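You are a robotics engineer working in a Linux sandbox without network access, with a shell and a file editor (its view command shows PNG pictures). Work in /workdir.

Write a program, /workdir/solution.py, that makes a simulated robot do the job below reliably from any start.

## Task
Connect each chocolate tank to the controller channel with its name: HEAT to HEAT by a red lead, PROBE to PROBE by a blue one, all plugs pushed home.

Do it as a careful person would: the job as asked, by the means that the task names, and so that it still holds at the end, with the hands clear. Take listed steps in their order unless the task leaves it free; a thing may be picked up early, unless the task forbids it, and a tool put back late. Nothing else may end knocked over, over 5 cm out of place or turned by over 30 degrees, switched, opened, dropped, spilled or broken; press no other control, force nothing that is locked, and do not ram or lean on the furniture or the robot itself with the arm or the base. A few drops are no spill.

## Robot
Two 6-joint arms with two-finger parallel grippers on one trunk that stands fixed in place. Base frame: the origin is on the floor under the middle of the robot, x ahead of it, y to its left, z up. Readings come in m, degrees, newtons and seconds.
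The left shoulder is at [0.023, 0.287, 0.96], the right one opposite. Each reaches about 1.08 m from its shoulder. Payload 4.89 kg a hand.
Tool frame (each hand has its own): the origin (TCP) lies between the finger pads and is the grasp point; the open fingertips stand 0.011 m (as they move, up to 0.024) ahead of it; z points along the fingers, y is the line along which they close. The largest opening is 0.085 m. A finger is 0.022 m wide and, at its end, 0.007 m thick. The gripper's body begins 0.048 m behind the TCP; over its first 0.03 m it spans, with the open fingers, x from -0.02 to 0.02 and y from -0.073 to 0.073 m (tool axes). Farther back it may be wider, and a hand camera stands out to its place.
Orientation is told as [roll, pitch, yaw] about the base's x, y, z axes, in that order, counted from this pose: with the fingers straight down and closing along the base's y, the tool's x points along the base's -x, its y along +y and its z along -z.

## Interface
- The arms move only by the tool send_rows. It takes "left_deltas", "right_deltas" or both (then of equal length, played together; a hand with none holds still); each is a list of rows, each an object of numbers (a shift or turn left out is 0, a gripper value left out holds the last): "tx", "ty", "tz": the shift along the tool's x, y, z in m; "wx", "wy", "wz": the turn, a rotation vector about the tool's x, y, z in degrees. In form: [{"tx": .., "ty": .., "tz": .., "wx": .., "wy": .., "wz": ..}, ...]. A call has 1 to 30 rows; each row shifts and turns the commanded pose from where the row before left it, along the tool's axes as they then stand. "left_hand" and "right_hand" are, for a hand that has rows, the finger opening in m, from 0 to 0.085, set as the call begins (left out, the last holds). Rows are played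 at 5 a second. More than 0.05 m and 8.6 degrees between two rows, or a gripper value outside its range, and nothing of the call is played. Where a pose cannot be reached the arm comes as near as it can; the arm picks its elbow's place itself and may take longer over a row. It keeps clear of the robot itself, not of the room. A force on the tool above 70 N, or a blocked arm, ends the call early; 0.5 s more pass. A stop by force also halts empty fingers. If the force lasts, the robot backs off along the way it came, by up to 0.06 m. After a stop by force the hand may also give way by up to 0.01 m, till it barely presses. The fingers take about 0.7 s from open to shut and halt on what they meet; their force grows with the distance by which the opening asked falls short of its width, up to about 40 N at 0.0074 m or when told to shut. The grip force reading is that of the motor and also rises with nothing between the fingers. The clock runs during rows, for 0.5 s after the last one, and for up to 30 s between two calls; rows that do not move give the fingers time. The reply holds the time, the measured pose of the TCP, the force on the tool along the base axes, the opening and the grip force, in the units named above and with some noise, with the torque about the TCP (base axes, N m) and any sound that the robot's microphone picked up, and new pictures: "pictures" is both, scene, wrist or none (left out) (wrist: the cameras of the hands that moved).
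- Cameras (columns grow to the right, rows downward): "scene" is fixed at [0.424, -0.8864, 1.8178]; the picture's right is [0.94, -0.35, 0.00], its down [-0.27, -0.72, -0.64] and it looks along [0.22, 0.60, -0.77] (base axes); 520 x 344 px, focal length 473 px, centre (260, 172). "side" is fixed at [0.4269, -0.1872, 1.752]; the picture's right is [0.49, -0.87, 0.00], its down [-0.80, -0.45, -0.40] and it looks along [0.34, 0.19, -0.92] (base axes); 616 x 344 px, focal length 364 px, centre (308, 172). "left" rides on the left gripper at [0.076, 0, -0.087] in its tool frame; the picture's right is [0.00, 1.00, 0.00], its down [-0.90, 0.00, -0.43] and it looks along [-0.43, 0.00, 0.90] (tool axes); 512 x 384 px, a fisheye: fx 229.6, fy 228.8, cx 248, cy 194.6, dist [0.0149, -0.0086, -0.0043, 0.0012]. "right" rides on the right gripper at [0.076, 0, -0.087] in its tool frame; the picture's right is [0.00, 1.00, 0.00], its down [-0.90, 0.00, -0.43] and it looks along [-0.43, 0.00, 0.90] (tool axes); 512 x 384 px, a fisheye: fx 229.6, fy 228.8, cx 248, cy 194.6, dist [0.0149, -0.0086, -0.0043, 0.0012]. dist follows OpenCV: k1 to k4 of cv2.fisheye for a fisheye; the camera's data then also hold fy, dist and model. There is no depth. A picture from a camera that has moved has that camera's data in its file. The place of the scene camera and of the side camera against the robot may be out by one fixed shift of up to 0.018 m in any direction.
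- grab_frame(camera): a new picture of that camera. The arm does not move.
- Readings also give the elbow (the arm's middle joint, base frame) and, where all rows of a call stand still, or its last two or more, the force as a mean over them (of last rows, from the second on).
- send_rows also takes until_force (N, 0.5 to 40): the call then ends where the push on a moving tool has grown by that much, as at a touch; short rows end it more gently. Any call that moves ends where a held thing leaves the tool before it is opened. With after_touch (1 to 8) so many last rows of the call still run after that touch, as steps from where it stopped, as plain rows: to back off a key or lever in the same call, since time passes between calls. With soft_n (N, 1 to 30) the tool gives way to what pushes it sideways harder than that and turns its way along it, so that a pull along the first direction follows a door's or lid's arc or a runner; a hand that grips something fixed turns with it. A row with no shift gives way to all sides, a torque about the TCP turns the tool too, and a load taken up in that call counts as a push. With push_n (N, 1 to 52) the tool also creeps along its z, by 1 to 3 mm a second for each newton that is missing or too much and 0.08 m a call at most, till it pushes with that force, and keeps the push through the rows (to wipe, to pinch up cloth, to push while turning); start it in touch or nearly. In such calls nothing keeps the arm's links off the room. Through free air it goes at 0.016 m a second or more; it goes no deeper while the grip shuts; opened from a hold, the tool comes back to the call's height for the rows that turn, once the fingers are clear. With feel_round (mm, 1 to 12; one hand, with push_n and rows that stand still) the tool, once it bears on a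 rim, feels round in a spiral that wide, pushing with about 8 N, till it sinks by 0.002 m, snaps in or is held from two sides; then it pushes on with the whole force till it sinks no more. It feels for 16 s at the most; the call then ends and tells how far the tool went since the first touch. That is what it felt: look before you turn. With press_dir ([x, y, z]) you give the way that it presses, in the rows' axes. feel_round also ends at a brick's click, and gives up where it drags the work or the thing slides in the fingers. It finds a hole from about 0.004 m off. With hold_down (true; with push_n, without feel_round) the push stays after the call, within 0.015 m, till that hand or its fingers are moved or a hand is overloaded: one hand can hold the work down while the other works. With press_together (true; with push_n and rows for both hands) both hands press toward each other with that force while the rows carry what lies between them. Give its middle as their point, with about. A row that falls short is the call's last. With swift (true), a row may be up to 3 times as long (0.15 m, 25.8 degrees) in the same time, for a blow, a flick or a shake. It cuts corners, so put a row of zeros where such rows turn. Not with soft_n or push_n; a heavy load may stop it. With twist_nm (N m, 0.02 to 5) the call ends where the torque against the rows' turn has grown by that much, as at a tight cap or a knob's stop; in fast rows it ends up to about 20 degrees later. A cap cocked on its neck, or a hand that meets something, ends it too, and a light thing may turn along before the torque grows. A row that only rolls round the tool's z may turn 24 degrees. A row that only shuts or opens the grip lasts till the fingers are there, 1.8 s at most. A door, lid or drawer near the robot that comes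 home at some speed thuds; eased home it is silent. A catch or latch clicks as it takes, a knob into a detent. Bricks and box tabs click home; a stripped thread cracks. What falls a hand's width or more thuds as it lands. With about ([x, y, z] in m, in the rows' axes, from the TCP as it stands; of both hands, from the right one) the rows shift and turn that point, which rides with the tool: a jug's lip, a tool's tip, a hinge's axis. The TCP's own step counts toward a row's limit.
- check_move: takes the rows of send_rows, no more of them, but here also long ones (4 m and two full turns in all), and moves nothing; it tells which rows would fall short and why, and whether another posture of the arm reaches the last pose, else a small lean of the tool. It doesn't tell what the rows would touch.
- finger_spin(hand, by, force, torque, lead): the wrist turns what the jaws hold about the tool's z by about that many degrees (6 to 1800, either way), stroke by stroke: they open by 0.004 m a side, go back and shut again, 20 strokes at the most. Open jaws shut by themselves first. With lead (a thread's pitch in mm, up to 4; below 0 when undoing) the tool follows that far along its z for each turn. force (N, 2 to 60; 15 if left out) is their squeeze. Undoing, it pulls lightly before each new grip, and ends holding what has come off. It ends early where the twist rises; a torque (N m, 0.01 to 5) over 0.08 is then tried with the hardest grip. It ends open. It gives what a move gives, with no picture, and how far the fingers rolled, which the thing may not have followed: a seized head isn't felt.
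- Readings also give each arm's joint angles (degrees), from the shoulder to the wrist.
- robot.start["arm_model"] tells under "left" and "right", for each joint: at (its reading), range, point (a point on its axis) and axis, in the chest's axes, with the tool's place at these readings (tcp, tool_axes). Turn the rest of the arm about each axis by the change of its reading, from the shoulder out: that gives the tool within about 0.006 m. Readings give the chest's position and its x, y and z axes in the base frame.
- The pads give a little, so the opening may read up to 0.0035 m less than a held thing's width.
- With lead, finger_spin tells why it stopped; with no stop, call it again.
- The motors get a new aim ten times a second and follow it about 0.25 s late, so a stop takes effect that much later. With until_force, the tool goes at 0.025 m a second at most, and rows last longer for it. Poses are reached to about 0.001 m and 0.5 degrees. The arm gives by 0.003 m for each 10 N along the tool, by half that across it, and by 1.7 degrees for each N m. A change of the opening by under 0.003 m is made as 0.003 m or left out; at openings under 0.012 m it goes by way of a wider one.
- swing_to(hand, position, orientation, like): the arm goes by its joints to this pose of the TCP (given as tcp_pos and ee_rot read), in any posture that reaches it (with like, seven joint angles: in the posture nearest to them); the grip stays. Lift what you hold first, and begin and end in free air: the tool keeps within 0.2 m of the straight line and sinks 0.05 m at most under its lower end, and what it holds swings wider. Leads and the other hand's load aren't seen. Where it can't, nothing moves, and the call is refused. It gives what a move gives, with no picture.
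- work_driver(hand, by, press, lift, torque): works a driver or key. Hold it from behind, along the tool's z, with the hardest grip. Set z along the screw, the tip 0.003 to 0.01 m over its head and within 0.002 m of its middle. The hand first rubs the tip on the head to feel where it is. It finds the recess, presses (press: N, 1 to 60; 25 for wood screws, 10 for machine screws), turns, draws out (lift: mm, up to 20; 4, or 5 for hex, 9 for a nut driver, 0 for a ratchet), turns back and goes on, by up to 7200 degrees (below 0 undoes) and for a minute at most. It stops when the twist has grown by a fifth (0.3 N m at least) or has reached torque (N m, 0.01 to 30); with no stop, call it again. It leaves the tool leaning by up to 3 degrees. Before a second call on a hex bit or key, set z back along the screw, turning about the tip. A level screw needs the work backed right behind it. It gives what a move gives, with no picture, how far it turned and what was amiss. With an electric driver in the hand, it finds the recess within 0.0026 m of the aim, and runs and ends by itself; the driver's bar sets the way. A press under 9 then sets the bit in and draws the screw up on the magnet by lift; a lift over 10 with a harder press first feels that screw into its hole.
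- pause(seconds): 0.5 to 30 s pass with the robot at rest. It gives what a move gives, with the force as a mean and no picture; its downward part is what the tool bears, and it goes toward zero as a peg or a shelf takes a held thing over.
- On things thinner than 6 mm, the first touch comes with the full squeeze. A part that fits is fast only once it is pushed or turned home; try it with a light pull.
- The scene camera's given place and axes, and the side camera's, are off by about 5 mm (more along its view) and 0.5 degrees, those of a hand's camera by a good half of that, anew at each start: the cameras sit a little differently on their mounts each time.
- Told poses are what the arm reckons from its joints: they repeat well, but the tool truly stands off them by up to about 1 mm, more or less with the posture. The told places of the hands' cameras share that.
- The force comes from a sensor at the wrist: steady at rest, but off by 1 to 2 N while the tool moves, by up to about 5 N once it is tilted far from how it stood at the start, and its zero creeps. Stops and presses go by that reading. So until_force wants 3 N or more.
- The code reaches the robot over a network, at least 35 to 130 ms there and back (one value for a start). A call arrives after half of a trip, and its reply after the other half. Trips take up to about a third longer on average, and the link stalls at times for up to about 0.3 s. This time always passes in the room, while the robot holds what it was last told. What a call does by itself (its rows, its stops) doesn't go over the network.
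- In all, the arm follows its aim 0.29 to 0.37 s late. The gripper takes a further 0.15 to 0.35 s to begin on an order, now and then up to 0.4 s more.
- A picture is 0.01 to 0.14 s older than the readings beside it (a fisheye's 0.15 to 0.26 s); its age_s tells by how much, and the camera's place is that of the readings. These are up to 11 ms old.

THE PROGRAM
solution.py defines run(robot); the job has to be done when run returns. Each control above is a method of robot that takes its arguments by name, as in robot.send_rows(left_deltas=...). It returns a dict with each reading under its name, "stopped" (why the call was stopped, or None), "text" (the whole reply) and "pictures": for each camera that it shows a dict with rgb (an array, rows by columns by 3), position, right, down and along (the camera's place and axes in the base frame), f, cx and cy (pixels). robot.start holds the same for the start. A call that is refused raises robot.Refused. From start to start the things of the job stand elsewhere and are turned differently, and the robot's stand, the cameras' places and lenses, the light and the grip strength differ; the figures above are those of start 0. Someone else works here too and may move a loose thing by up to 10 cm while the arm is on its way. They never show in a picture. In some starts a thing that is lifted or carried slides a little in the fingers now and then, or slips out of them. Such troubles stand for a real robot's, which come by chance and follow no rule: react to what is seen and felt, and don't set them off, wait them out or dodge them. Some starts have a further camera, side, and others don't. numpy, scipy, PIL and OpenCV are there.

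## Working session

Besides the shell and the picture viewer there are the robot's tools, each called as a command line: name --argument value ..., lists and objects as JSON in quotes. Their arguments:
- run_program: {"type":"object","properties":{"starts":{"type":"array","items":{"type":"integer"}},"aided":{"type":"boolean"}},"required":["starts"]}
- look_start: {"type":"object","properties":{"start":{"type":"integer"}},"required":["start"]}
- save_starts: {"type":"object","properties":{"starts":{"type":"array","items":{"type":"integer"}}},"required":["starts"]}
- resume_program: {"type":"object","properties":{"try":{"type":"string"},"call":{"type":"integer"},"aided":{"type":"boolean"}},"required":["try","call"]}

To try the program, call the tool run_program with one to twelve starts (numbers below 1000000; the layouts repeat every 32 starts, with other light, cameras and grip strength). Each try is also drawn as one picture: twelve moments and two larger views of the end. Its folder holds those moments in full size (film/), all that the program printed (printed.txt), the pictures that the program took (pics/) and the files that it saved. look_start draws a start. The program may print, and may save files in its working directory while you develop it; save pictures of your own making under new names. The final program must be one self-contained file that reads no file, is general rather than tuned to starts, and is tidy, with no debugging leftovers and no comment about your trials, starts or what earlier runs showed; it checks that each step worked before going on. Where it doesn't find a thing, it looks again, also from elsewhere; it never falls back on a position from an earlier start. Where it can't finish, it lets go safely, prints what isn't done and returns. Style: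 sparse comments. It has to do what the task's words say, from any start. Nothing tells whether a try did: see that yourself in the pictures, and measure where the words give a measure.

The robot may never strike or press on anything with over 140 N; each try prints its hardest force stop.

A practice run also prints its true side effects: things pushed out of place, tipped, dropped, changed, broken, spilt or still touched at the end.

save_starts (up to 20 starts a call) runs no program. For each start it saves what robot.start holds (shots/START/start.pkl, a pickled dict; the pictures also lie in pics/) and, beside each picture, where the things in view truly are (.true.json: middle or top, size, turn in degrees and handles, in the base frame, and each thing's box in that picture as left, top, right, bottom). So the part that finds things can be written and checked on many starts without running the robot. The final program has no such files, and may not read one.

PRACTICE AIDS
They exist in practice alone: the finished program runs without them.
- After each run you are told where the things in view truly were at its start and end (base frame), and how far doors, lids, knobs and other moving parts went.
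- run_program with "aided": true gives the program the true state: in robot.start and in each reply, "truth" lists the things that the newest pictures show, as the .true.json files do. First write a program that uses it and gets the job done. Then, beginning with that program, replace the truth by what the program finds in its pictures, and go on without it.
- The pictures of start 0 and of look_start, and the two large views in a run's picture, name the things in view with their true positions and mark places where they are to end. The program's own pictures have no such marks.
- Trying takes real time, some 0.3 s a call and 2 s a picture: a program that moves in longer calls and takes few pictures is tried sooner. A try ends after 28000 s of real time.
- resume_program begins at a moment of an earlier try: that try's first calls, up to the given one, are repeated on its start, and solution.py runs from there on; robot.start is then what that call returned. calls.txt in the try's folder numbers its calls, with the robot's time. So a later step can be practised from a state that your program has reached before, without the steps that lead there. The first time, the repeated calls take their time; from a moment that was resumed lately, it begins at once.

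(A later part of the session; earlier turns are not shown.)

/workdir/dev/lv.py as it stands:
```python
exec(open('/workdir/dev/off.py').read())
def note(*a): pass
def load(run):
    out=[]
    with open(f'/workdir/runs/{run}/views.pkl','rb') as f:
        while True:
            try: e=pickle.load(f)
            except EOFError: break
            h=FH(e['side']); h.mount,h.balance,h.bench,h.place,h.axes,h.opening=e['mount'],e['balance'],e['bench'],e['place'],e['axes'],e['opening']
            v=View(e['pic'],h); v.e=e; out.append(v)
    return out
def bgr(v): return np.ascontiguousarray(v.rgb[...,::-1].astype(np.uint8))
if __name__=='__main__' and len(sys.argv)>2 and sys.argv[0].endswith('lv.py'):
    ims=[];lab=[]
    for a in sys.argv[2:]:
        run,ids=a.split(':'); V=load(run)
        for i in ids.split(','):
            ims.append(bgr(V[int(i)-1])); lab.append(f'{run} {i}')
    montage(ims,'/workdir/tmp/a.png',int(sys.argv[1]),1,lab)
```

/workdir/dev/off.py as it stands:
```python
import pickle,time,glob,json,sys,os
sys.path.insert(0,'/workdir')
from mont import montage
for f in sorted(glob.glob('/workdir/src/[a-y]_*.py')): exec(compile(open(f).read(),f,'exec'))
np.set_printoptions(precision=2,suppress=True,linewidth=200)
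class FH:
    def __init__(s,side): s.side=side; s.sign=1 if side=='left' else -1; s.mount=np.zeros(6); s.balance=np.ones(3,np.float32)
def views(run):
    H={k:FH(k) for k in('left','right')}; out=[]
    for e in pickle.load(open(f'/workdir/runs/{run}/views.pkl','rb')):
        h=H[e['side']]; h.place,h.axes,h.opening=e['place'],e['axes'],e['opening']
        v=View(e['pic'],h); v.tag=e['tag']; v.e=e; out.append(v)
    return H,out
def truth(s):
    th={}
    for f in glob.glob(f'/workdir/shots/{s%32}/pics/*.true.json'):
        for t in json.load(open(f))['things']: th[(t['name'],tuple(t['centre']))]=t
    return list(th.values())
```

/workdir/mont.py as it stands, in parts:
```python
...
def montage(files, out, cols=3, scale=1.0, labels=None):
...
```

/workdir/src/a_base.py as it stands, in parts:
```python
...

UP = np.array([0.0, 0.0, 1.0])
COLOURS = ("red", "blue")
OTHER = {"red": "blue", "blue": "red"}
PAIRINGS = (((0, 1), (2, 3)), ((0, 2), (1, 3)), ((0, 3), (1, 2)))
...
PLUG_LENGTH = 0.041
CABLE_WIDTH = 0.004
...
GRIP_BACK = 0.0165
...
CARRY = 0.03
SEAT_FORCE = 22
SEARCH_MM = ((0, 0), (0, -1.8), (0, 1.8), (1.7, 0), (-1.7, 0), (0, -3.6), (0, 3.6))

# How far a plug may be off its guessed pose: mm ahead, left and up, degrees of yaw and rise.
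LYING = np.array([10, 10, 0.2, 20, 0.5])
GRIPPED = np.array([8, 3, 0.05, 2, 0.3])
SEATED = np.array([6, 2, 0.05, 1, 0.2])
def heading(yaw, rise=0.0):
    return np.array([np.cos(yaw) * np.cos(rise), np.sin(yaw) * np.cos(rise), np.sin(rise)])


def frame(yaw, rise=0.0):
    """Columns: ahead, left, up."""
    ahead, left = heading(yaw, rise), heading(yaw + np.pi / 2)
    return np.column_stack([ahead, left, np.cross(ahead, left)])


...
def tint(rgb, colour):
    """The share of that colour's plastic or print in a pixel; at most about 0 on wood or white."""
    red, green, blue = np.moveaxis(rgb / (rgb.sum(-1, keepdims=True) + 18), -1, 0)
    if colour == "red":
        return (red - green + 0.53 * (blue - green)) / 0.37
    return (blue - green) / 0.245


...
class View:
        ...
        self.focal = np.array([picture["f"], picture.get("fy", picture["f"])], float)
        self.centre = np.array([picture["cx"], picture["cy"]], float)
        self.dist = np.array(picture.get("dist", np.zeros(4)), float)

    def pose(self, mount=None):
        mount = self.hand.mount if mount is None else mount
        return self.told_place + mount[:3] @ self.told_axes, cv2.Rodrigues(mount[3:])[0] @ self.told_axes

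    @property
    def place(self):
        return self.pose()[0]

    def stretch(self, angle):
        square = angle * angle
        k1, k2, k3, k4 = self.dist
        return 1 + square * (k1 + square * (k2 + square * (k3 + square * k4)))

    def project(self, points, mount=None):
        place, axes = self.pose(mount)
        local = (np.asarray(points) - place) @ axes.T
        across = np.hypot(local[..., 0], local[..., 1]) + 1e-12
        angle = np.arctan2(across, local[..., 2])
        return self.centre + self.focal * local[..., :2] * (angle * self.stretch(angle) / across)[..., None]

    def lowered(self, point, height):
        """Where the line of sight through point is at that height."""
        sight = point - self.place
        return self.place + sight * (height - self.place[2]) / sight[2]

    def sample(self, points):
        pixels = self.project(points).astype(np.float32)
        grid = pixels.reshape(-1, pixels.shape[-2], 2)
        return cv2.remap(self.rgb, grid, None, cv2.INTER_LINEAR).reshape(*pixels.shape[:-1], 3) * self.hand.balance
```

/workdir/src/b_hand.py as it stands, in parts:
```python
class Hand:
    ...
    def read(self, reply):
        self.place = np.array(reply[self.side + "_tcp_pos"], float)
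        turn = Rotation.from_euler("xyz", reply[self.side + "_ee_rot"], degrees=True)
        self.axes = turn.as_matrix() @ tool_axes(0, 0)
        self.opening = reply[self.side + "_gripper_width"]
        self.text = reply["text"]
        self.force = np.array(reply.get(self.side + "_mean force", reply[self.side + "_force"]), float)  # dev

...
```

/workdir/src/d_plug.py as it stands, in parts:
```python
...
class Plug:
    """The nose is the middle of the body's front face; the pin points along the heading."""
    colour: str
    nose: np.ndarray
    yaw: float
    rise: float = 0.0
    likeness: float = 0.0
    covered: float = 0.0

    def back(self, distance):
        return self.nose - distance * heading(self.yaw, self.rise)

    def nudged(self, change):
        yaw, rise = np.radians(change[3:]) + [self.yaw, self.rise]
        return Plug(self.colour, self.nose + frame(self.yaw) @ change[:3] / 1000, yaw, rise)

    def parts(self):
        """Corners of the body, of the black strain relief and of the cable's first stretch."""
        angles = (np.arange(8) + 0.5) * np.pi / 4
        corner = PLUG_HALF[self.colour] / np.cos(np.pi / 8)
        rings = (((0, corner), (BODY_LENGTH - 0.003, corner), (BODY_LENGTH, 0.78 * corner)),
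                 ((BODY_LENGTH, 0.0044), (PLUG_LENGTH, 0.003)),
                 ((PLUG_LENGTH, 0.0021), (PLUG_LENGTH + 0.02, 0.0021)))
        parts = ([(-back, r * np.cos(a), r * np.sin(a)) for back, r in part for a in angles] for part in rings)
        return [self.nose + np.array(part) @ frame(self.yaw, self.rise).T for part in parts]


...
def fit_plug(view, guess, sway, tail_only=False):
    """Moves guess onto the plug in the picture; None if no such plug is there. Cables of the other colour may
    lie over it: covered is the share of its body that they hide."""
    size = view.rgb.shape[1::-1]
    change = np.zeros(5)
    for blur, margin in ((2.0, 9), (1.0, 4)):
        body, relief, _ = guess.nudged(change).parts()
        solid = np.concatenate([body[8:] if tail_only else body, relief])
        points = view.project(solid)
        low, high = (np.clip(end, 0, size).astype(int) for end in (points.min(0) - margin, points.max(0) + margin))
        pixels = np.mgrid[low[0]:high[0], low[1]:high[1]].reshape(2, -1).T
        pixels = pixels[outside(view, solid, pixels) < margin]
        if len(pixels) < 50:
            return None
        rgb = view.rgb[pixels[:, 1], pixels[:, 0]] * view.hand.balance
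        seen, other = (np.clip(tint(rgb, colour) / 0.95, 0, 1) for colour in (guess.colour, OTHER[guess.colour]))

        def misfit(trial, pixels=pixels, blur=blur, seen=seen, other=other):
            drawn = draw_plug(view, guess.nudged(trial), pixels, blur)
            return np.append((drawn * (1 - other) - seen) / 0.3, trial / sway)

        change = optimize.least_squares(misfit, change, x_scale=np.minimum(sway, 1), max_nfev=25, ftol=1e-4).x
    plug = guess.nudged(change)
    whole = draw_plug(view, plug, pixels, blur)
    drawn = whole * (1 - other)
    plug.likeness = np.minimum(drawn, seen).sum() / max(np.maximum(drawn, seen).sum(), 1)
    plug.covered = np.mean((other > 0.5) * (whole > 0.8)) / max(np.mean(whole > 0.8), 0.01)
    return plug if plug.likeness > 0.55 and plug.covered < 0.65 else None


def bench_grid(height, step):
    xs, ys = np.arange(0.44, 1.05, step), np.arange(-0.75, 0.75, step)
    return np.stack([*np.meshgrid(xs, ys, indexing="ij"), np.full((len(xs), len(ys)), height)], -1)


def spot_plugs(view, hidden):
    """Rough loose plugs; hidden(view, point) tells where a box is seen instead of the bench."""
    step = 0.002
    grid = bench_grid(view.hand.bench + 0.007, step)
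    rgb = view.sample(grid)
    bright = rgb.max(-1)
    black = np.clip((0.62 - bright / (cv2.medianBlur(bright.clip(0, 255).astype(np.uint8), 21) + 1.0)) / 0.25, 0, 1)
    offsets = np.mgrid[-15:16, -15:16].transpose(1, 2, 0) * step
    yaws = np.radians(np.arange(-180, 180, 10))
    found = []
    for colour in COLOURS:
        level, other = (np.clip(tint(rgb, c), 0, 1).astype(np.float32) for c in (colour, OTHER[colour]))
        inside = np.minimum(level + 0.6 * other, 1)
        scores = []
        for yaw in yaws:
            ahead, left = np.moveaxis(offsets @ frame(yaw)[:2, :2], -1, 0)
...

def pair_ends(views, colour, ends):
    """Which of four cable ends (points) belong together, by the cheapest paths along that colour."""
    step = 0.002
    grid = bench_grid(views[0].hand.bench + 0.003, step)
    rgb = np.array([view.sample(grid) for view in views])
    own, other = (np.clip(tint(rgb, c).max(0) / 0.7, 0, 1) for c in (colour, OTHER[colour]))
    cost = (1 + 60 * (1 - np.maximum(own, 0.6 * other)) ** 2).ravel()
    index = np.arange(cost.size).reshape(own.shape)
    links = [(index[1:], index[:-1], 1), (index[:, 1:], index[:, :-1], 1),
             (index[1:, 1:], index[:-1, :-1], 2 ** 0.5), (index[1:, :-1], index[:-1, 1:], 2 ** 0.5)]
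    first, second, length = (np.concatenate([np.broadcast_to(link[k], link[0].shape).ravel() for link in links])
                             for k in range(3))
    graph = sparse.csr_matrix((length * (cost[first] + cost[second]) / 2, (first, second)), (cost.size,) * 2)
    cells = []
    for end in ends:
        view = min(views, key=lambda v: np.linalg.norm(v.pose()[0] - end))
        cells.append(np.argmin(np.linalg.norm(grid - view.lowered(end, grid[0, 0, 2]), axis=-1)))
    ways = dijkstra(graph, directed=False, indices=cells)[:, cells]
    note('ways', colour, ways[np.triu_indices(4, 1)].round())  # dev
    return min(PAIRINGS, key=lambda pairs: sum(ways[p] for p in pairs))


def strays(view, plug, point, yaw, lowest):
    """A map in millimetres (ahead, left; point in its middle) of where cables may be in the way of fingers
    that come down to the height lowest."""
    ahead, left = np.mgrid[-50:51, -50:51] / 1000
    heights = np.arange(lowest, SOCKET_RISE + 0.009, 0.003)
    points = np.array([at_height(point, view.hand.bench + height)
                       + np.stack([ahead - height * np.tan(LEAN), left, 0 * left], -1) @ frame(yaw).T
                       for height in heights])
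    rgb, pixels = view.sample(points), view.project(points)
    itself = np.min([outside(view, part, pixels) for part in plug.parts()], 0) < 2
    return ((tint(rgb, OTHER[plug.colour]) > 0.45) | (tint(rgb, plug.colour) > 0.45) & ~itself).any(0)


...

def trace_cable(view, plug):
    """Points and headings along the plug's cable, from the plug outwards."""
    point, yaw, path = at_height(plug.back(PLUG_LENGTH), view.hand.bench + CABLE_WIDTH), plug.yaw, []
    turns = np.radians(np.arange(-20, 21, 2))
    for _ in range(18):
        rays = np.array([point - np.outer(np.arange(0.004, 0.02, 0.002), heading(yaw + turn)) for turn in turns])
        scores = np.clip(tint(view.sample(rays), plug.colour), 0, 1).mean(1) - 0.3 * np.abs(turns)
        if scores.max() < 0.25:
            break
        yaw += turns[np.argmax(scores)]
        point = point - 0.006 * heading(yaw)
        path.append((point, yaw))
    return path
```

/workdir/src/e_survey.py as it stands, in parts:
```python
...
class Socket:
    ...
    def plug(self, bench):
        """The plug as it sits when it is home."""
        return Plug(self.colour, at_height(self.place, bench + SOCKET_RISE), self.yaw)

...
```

```bash
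cd /workdir && cp -r src src_v2 && python3 - <<'E'
import re
p='src/d_plug.py'; s=open(p).read()
s=s.replace('''        return Plug(self.colour, self.nose + frame(self.yaw) @ change[:3] / 1000, yaw, rise)
''','''        middle = self.middle + frame(self.yaw) @ change[:3] / 1000
        return Plug(self.colour, middle + GRIP_BACK * heading(yaw, rise), yaw, rise)
''')
s=s.replace('''    def nudged(self, change):
''','''    @property
    def middle(self):
        """Where it is gripped."""
        return self.back(GRIP_BACK)

    @property
    def tail(self):
        """Where the cable begins."""
        return self.back(PLUG_LENGTH + 0.003)

    def nudged(self, change):
''')
a=s.index('def bench_grid'); b=s.index('def spot_plugs')
s=s[:a]+'''def bench_grid(height, low=(0.44, -0.75), high=(1.05, 0.75)):
    xs, ys = (np.arange(start, stop, CELL) for start, stop in zip(low, high))
    return np.stack([*np.meshgrid(xs, ys, indexing="ij"), np.full((len(xs), len(ys)), height)], -1)


'''+s[b:]
s=s.replace('''    step = 0.002
    grid = bench_grid(view.hand.bench + 0.007, step)
''','''    grid = bench_grid(view.hand.bench + 0.007)
''').replace('transpose(1, 2, 0) * step','transpose(1, 2, 0) * CELL')
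a=s.index('def pair_ends'); b=s.index('def strays')
s=s[:a]+'''def cable_graph(views, colour, grid):
    """Links between neighbouring cells, cheap along cables of that colour."""
    rgb = np.array([view.sample(grid) for view in views])
    own, other = (np.clip(tint(rgb, c).max(0) / 0.7, 0, 1) for c in (colour, OTHER[colour]))
    cost = (1 + 60 * (1 - np.maximum(own, 0.6 * other)) ** 2).ravel()
    index = np.arange(cost.size).reshape(own.shape)
    links = [(index[1:], index[:-1], 1), (index[:, 1:], index[:, :-1], 1),
             (index[1:, 1:], index[:-1, :-1], 2 ** 0.5), (index[1:, :-1], index[:-1, 1:], 2 ** 0.5)]
    first, second, length = (np.concatenate([np.broadcast_to(link[k], link[0].shape).ravel() for link in links])
                             for k in range(3))
    return sparse.csr_matrix((length * (cost[first] + cost[second]) / 2, (first, second)), (cost.size,) * 2)


def nearest_view(views, point):
    return min(views, key=lambda view: np.linalg.norm(view.place - point))


def pair_ends(views, plugs):
    """Which of four plugs of one colour are joined, by the cheapest ways from one to the other."""
    height = views[0].hand.bench + CABLE_WIDTH
    grid = bench_grid(height)
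    tails = (nearest_view(views, plug.tail).lowered(plug.tail, height) for plug in plugs)
    cells = [np.argmin(np.linalg.norm(grid - tail, axis=-1)) for tail in tails]
    ways = dijkstra(cable_graph(views, plugs[0].colour, grid), directed=False, indices=cells)[:, cells]
    note('ways', plugs[0].colour, ways[np.triu_indices(4, 1)].round())  # dev
    return min(PAIRINGS, key=lambda pairs: sum(ways[pair] for pair in pairs))


def trace_cable(view, plug, reach=0.12):
    """Points along the plug's cable, from its tail to that far away from it."""
    tail = view.lowered(plug.tail, view.hand.bench + CABLE_WIDTH)
    grid = bench_grid(tail[2], tail[:2] - reach - CELL, tail[:2] + reach + CELL)
    distance = np.linalg.norm(grid - tail, axis=-1).ravel()
    ways, before = dijkstra(cable_graph([view], plug.colour, grid), directed=False, indices=np.argmin(distance),
                            return_predecessors=True)
    cells = [np.argmin(np.where(distance > reach, ways, np.inf))]
    while before[cells[-1]] >= 0:
        cells.append(before[cells[-1]])
    return ndimage.gaussian_filter1d(grid.reshape(-1, 3)[cells[::-1]], 2, axis=0, mode="nearest")


def find_cable(view, colour, point, yaw):
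    """The stretch of cable that runs beside point, about along yaw, as a point and a heading; None if there's none."""
    guesses = [(point + aside * heading(yaw + np.pi / 2), yaw + turn)
               for aside in np.arange(-0.02, 0.0201, 0.001) for turn in np.radians(range(-24, 25, 6))]
    lines = np.array([middle + np.outer(np.linspace(-0.012, 0.012, 9), heading(along)) for middle, along in guesses])
    scores = np.clip(tint(view.sample(lines), colour), 0, 1).mean(1)
    best = np.argmax(scores - 8 * np.linalg.norm(lines[:, 4] - point, axis=1))
    return guesses[best] if scores[best] > 0.4 else None


def crossings(view, plug):
    """The points at which the other colour lies over the plug's neck or the first part of its cable."""
    points = np.concatenate([np.linspace(plug.middle, plug.tail, 20), trace_cable(view, plug)])
    rgb = view.sample(points)
    return points[tint(rgb, OTHER[plug.colour]) > np.maximum(tint(rgb, plug.colour), 0) + 0.2]


'''+s[b:]
s=s[:s.index('def trace_cable(view, plug):')].rstrip()+'\n'
open(p,'w').write(s)
p='src/a_base.py'; s=open(p).read()
s=s.replace('GRIPPED = np.array([8, 3, 0.05, 2, 0.3])','GRIPPED = np.array([8, 3, 0.05, 2, 5])')
s=s.replace('SEAT_FORCE = 22\n','SEAT_FORCE = 22\nSAG = np.radians(2)\n')
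s=s.replace('UP = np.array([0.0, 0.0, 1.0])\n','UP = np.array([0.0, 0.0, 1.0])\nCELL = 0.002\n')
open(p,'w').write(s)
E
cat > dev/t9.py <<'E'
exec(open('/workdir/dev/lv.py').read())
import re
ims=[];lab=[]
for a in sys.argv[2:]:
    run,ids=a.split(':'); V=load(run)
    L={int(l.split()[0][1:]):l for l in open(f'/workdir/runs/{run}/log.txt') if ' plugs ' in l}
    for i in map(int,ids.split(',')):
        vs=V[i-2:i]; P=[Plug({'r':'red','b':'blue'}[c],np.array([int(x)/1000,int(y)/1000,0.7475]),np.radians(int(t))) for c,x,y,t in re.findall(r"\('(\w)', (-?\d+), (-?\d+), (-?\d+)",L[i])]
        g=bench_grid(0.744,(0.55,-0.33),(0.9,0.2)); g=cv2.resize(g,None,fx=2,fy=2)
        c=np.array([0.8,-0.06,0.74]); v0=nearest_view(vs,c); im=np.ascontiguousarray(v0.sample(g).clip(0,255).astype(np.uint8)[...,::-1])
        px=lambda p:(int((p[1]+0.33)*1000),int((p[0]-0.55)*1000))
        for p in P:
            v=nearest_view(vs,p.nose)
            for q in trace_cable(v,p)[::3]: cv2.circle(im,px(q),0,(255,255,255),-1)
            X=crossings(v,p)
            for q in X: cv2.circle(im,px(q),5,(0,255,0) if p.colour=='red' else (0,255,255),1)
        ims.append(im); lab.append(f'{run} {i}')
montage(ims,'/workdir/tmp/a.png',int(sys.argv[1]),1,lab)
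E
python3 dev/t9.py 3 010_start6:18,42,57,63 010_start12:18,24,60,66 010_start5:18 010_start33:18 010_start49:18 010_start7:18
```

```text
(no output)
```

View /workdir/tmp/a.png

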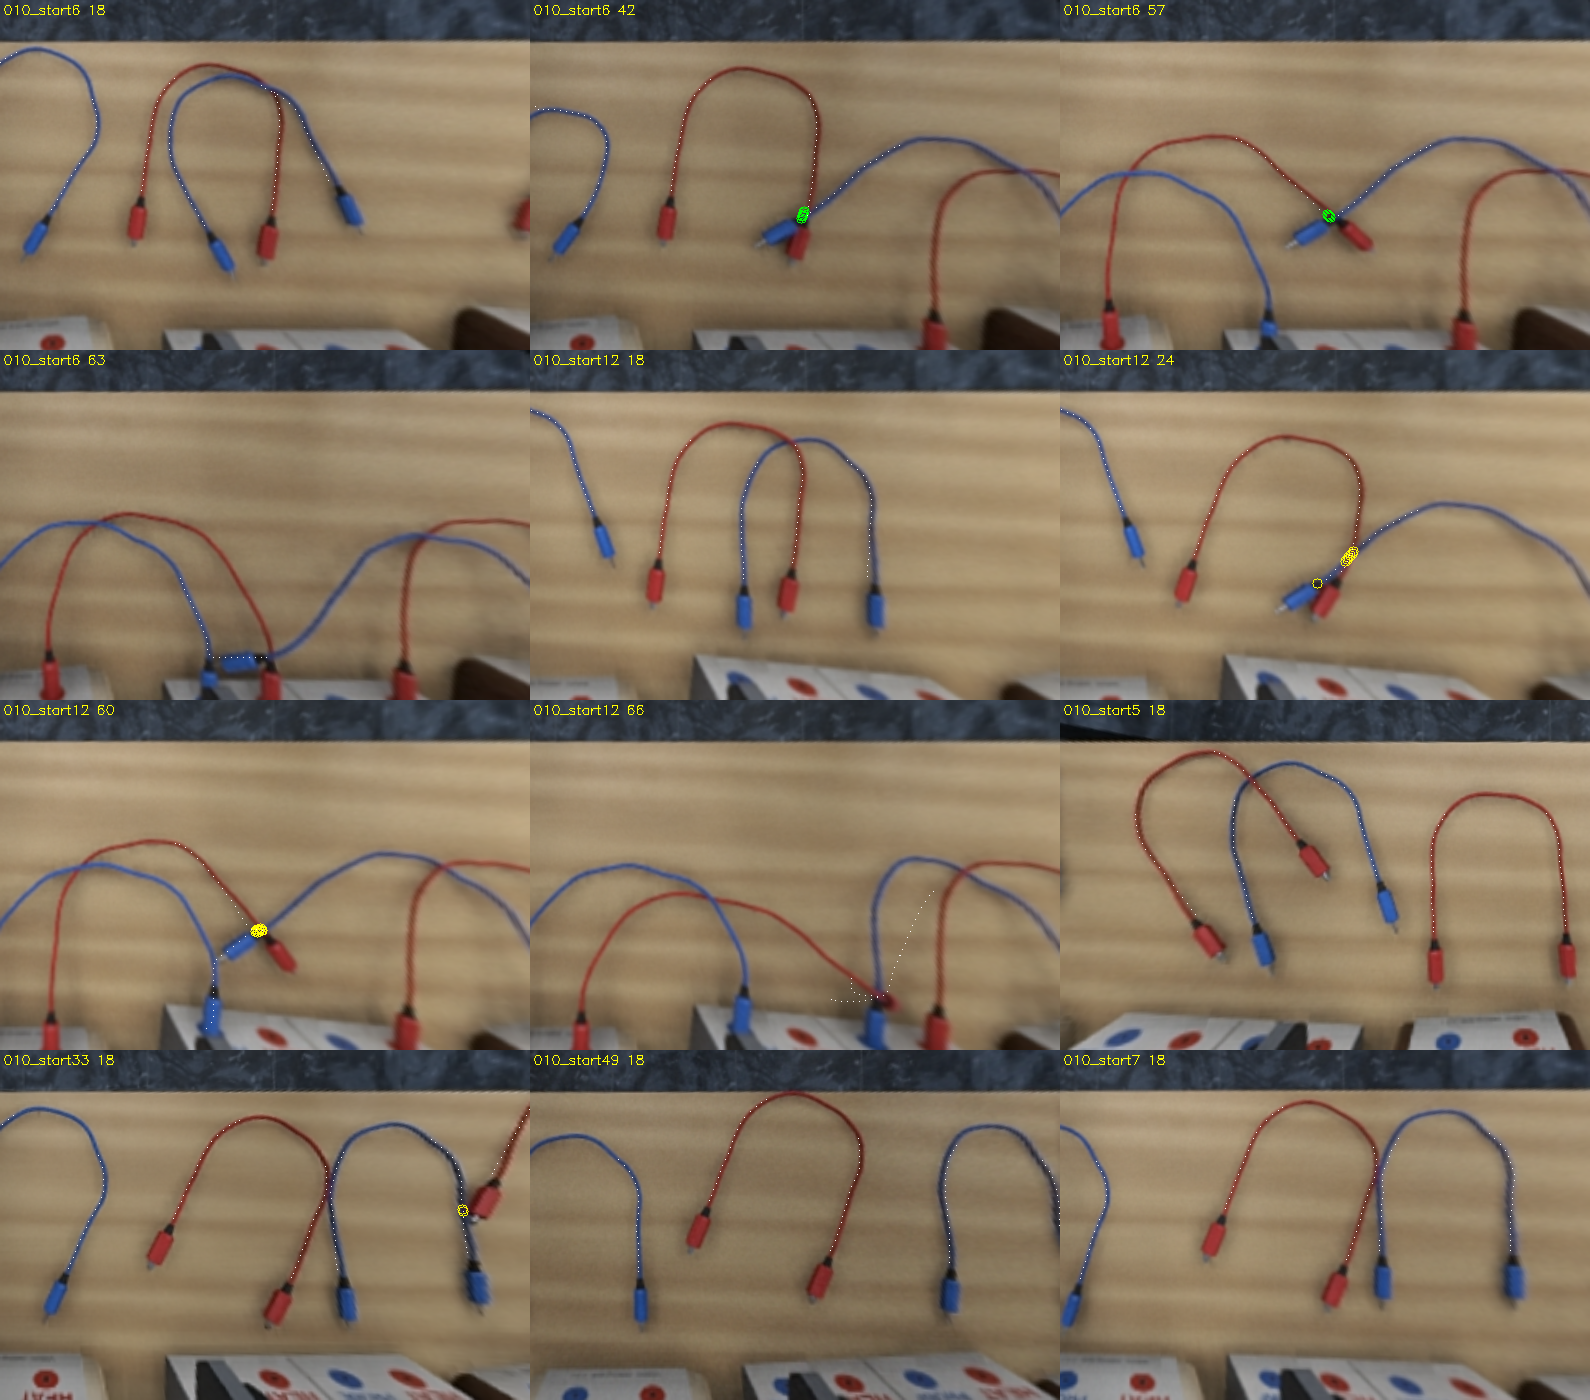

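```bash
cd /workdir && python3 - <<'E'
p='src/d_plug.py'; s=open(p).read()
s=s.replace('''    covered: float = 0.0

''','''    covered: float = 0.0
    view: View = None

''',1)
s=s.replace('''    plug = guess.nudged(change)
    whole =''','''    plug = replace(guess.nudged(change), view=view)
    whole =''')
s=s.replace('''def cable_graph(views, colour, grid):
    """Links between neighbouring cells, cheap along cables of that colour."""''','''def cable_graph(views, colour, grid, barred=False):
    """Links between neighbouring cells, cheap along cables of that colour."""''')
s=s.replace('''** 2).ravel()
    index''','''** 2 + 200 * barred).ravel()
    index''')
a=s.index('def trace_cable'); b=s.index('def find_cable')
s=s[:a]+'''def trace_cable(plug, reach=0.12):
    """Points along the plug's cable, from its tail to that far away from it."""
    tail = plug.view.lowered(plug.tail, plug.view.hand.bench + CABLE_WIDTH)
    grid = bench_grid(tail[2], tail[:2] - reach - CELL, tail[:2] + reach + CELL)
    distance = np.linalg.norm(grid - tail, axis=-1)
    body = ((grid - tail) @ heading(plug.yaw) > 0.006) & (distance < PLUG_LENGTH)
    ways, before = dijkstra(cable_graph([plug.view], plug.colour, grid, body), directed=False,
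                            indices=np.argmin(distance), return_predecessors=True)
    cells = [np.argmin(np.where(distance.ravel() > reach, ways, np.inf))]
    while before[cells[-1]] >= 0:
        cells.append(before[cells[-1]])
    return ndimage.gaussian_filter1d(grid.reshape(-1, 3)[cells[::-1]], 2, axis=0, mode="nearest")


'''+s[b:]
a=s.index('def crossings'); b=s.index('def strays')
s=s[:a]+'''def crossings(plug):
    """The points at which the other colour lies over the plug's neck or the first part of its cable."""
    points = np.concatenate([np.linspace(plug.middle, plug.tail, 14), trace_cable(plug)])
    rgb = plug.view.sample(points)
    return points[tint(rgb, OTHER[plug.colour]) > np.maximum(tint(rgb, plug.colour), 0) + 0.3]


'''+s[b:]
open(p,'w').write(s)
E
cat > dev/t9.py <<'E'
exec(open('/workdir/dev/lv.py').read())
import re
ims=[];lab=[]
for a in sys.argv[2:]:
    run,ids=a.split(':'); V=load(run)
    L={int(l.split()[0][1:]):l for l in open(f'/workdir/runs/{run}/log.txt') if ' plugs ' in l}
    for i in map(int,ids.split(',')):
        vs=V[i-2:i]; P=[Plug({'r':'red','b':'blue'}[c],np.array([int(x)/1000,int(y)/1000,0.7475]),np.radians(int(t))) for c,x,y,t in re.findall(r"\('(\w)', (-?\d+), (-?\d+), (-?\d+)",L[i])]
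        P=[max(filter(None,[fit_plug(v,p,LYING) for v in vs]),key=lambda q:q.likeness,default=None) for p in P]; P=[p for p in P if p]
        g=bench_grid(0.744,(0.55,-0.33),(0.9,0.2)); g=cv2.resize(g,None,fx=2,fy=2)
        c=np.array([0.8,-0.06,0.74]); v0=min(P,key=lambda p:np.linalg.norm(p.nose-c)).view; im=np.ascontiguousarray(v0.sample(g).clip(0,255).astype(np.uint8)[...,::-1])
        px=lambda p:(int((p[1]+0.33)*1000),int((p[0]-0.55)*1000))
        for p in P:
            for q in trace_cable(p)[::3]: cv2.circle(im,px(q),0,(255,255,255),-1)
            X=crossings(p)
            if len(X): print(run,i,p.colour,len(X))
            for q in X: cv2.circle(im,px(q),5,(0,255,0) if p.colour=='red' else (0,255,255),1)
        ims.append(im); lab.append(f'{run} {i}')
montage(ims,'/workdir/tmp/a.png',int(sys.argv[1]),1,lab)
E
python3 dev/t9.py 3 010_start6:42,57,63 010_start12:24,60,66 010_start5:18 010_start33:18 010_start7:42
```

```text
010_start6 42 red 3
010_start6 57 red 3
010_start12 24 blue 5
010_start12 60 blue 50
010_start7 42 blue 2
```

View /workdir/tmp/a.png

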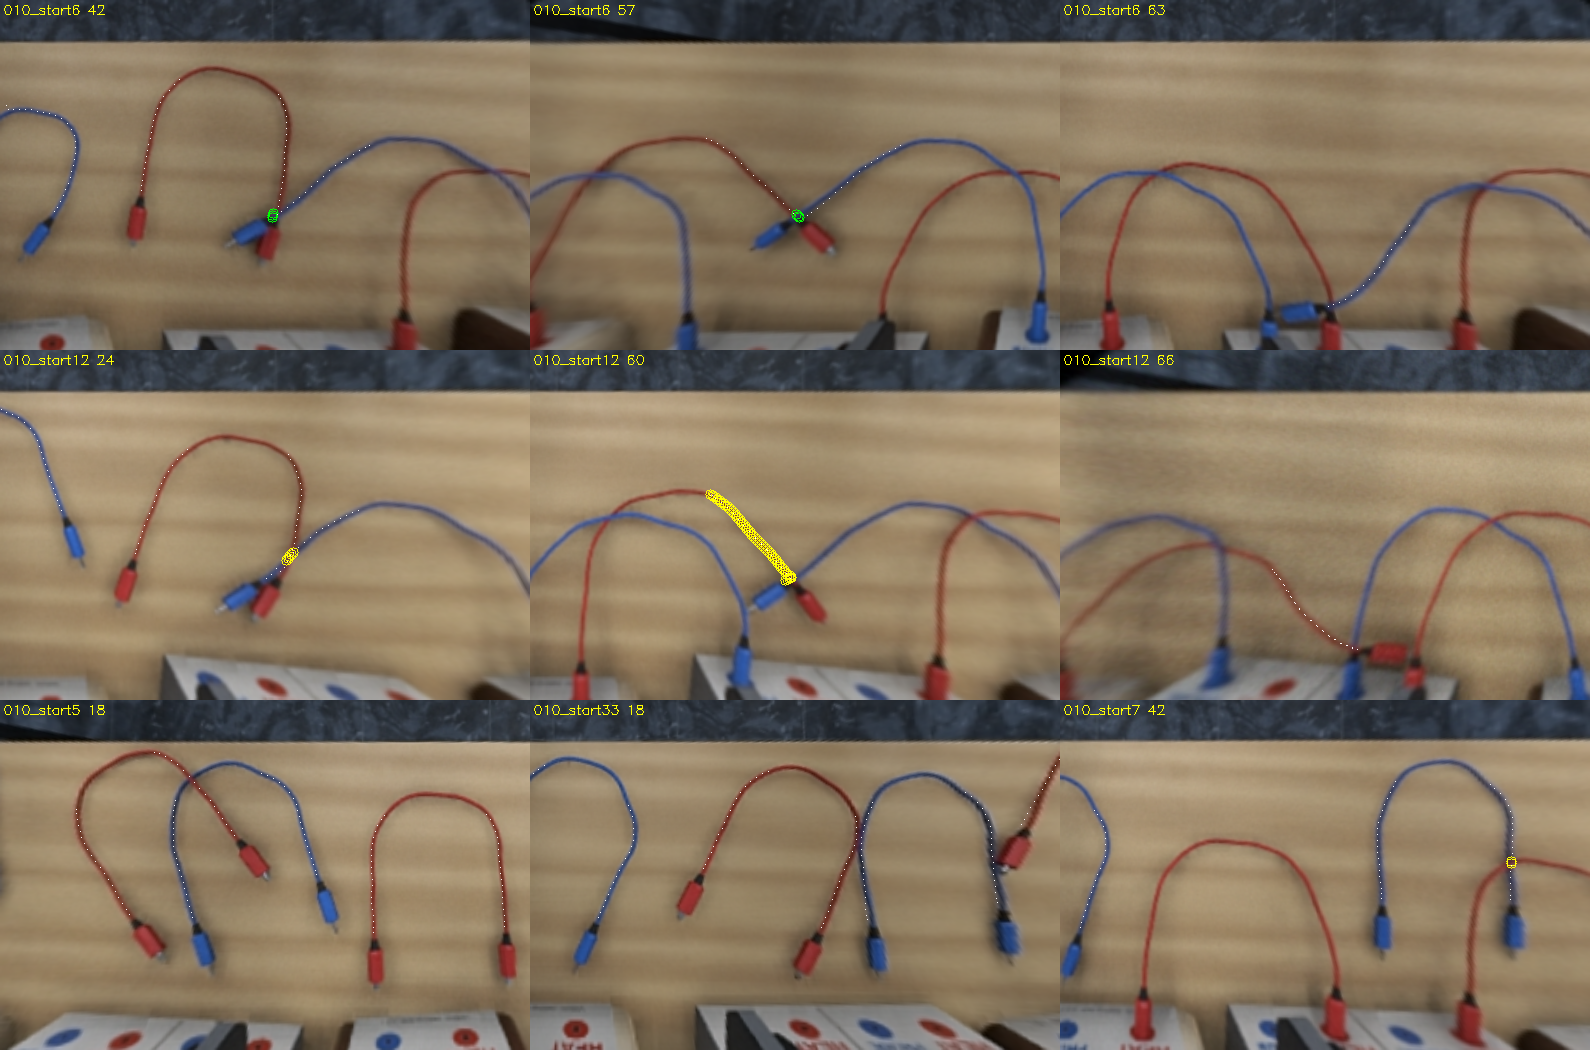

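```bash
cd /workdir && sed -i 's|tint(rgb, c).max(0) / 0.7, 0, 1) for c in (colour, OTHER\[colour\]))|tint(rgb, c).max(0) / 0.6, 0, 1) for c in (colour, OTHER[colour]))|; s|np.maximum(own, 0.6 \* other)) \*\* 2|np.maximum(own, 0.4 * other)) ** 2|' src/d_plug.py && grep -n "0.4 \* other\|/ 0.6," src/d_plug.py && python3 dev/t9.py 3 010_start6:42,57,63 010_start12:24,60,66 010_start5:18 010_start33:18 010_start7:42
cat > dev/t10.py <<'E'
exec(open('/workdir/dev/lv.py').read())
import re
from multiprocessing import Pool
def one(run):
    V=load(run); out=[]
    L=[l for l in open(f'/workdir/runs/{run}/log.txt') if ' plugs ' in l][0]; i=int(L.split()[0][1:])
    P=[Plug({'r':'red','b':'blue'}[c],np.array([int(x)/1000,int(y)/1000,0.7475]),np.radians(int(t))) for c,x,y,t in re.findall(r"\('(\w)', (-?\d+), (-?\d+), (-?\d+)",L)]
    global note
    def note(*a): out.append(a[2])
    for c in COLOURS: out.append(pair_ends(V[i-2:i],sorted([p for p in P if p.colour==c],key=lambda p:-p.nose[1])[:4]))
    return run,out
for r in Pool(8).map(one,sys.argv[1:]): print(*r)
E
python3 dev/t10.py $(cd runs; ls -d 010_*) | sed 's/array//g'
```

```text
127:    own, other = (np.clip(tint(rgb, c).max(0) / 0.6, 0, 1) for c in (colour, OTHER[colour]))
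128:    cost = (1 + 60 * (1 - np.maximum(own, 0.4 * other)) ** 2 + 200 * barred).ravel()
010_start6 42 red 3
010_start6 57 red 3
010_start12 24 blue 5
010_start12 60 blue 3
010_start7 42 blue 2
010_start10 [([ 276., 3329., 4294., 3057., 4022.,  970.]), ((0, 1), (2, 3)), ([ 592., 5311., 5946., 5363., 5998., 1274.]), ((0, 1), (2, 3))]
010_start11 [([ 291., 6244., 6371., 6048., 6176.,  193.]), ((0, 1), (2, 3)), ([ 478., 2957., 2981., 2768., 2791.,  253.]), ((0, 1), (2, 3))]
010_start12 [([1780., 9308., 9615., 7739., 8047.,  308.]), ((0, 1), (2, 3)), ([2224., 5726., 6744., 3533., 4550., 1026.]), ((0, 1), (2, 3))]
010_start14 [([ 189., 5455., 5555., 5387., 5487.,  325.]), ((0, 1), (2, 3)), ([ 534., 7126., 7610., 7326., 7810., 1196.]), ((0, 1), (2, 3))]
010_start33 [([ 256., 3480., 3532., 3226., 3277.,  192.]), ((0, 1), (2, 3)), ([1009., 5463., 5518., 5100., 5155.,  319.]), ((0, 1), (2, 3))]
010_start34 [([ 259., 5964., 6167., 5839., 6041.,  406.]), ((0, 1), (2, 3)), ([1350., 3127., 3244., 3183., 3421.,  239.]), ((0, 1), (2, 3))]
010_start36 [([ 278., 3206., 3730., 3165., 3688.,  962.]), ((0, 1), (2, 3)), ([1107., 5531., 5822., 5878., 6170., 1471.]), ((0, 1), (2, 3))]
010_start49 [([ 195., 4639., 4691., 4502., 4555.,  189.]), ((0, 1), (2, 3)), ([ 870., 7144., 7427., 7222., 7517.,  380.]), ((0, 1), (2, 3))]
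010_start5 [([ 198., 2566., 2854., 2409., 2697.,  287.]), ((0, 1), (2, 3)), ([1004., 3260., 3393., 3489., 3622.,  378.]), ((0, 1), (2, 3))]
010_start6 [([ 396., 6425., 6741., 6031., 6347.,  331.]), ((0, 1), (2, 3)), ([ 777., 2425., 2570., 2281., 2463.,  479.]), ((0, 1), (2, 3))]
010_start7 [([ 266., 6080., 6114., 5916., 5950.,  279.]), ((0, 1), (2, 3)), ([ 733., 5985., 6077., 5641., 5733.,  634.]), ((0, 1), (2, 3))]
010_start9 [([ 410., 2948., 3193., 2732., 2978.,  249.]), ((0, 1), (2, 3)), ([1549., 5073., 5604., 4716., 5288., 1072.]), ((0, 1), (2, 3))]
```

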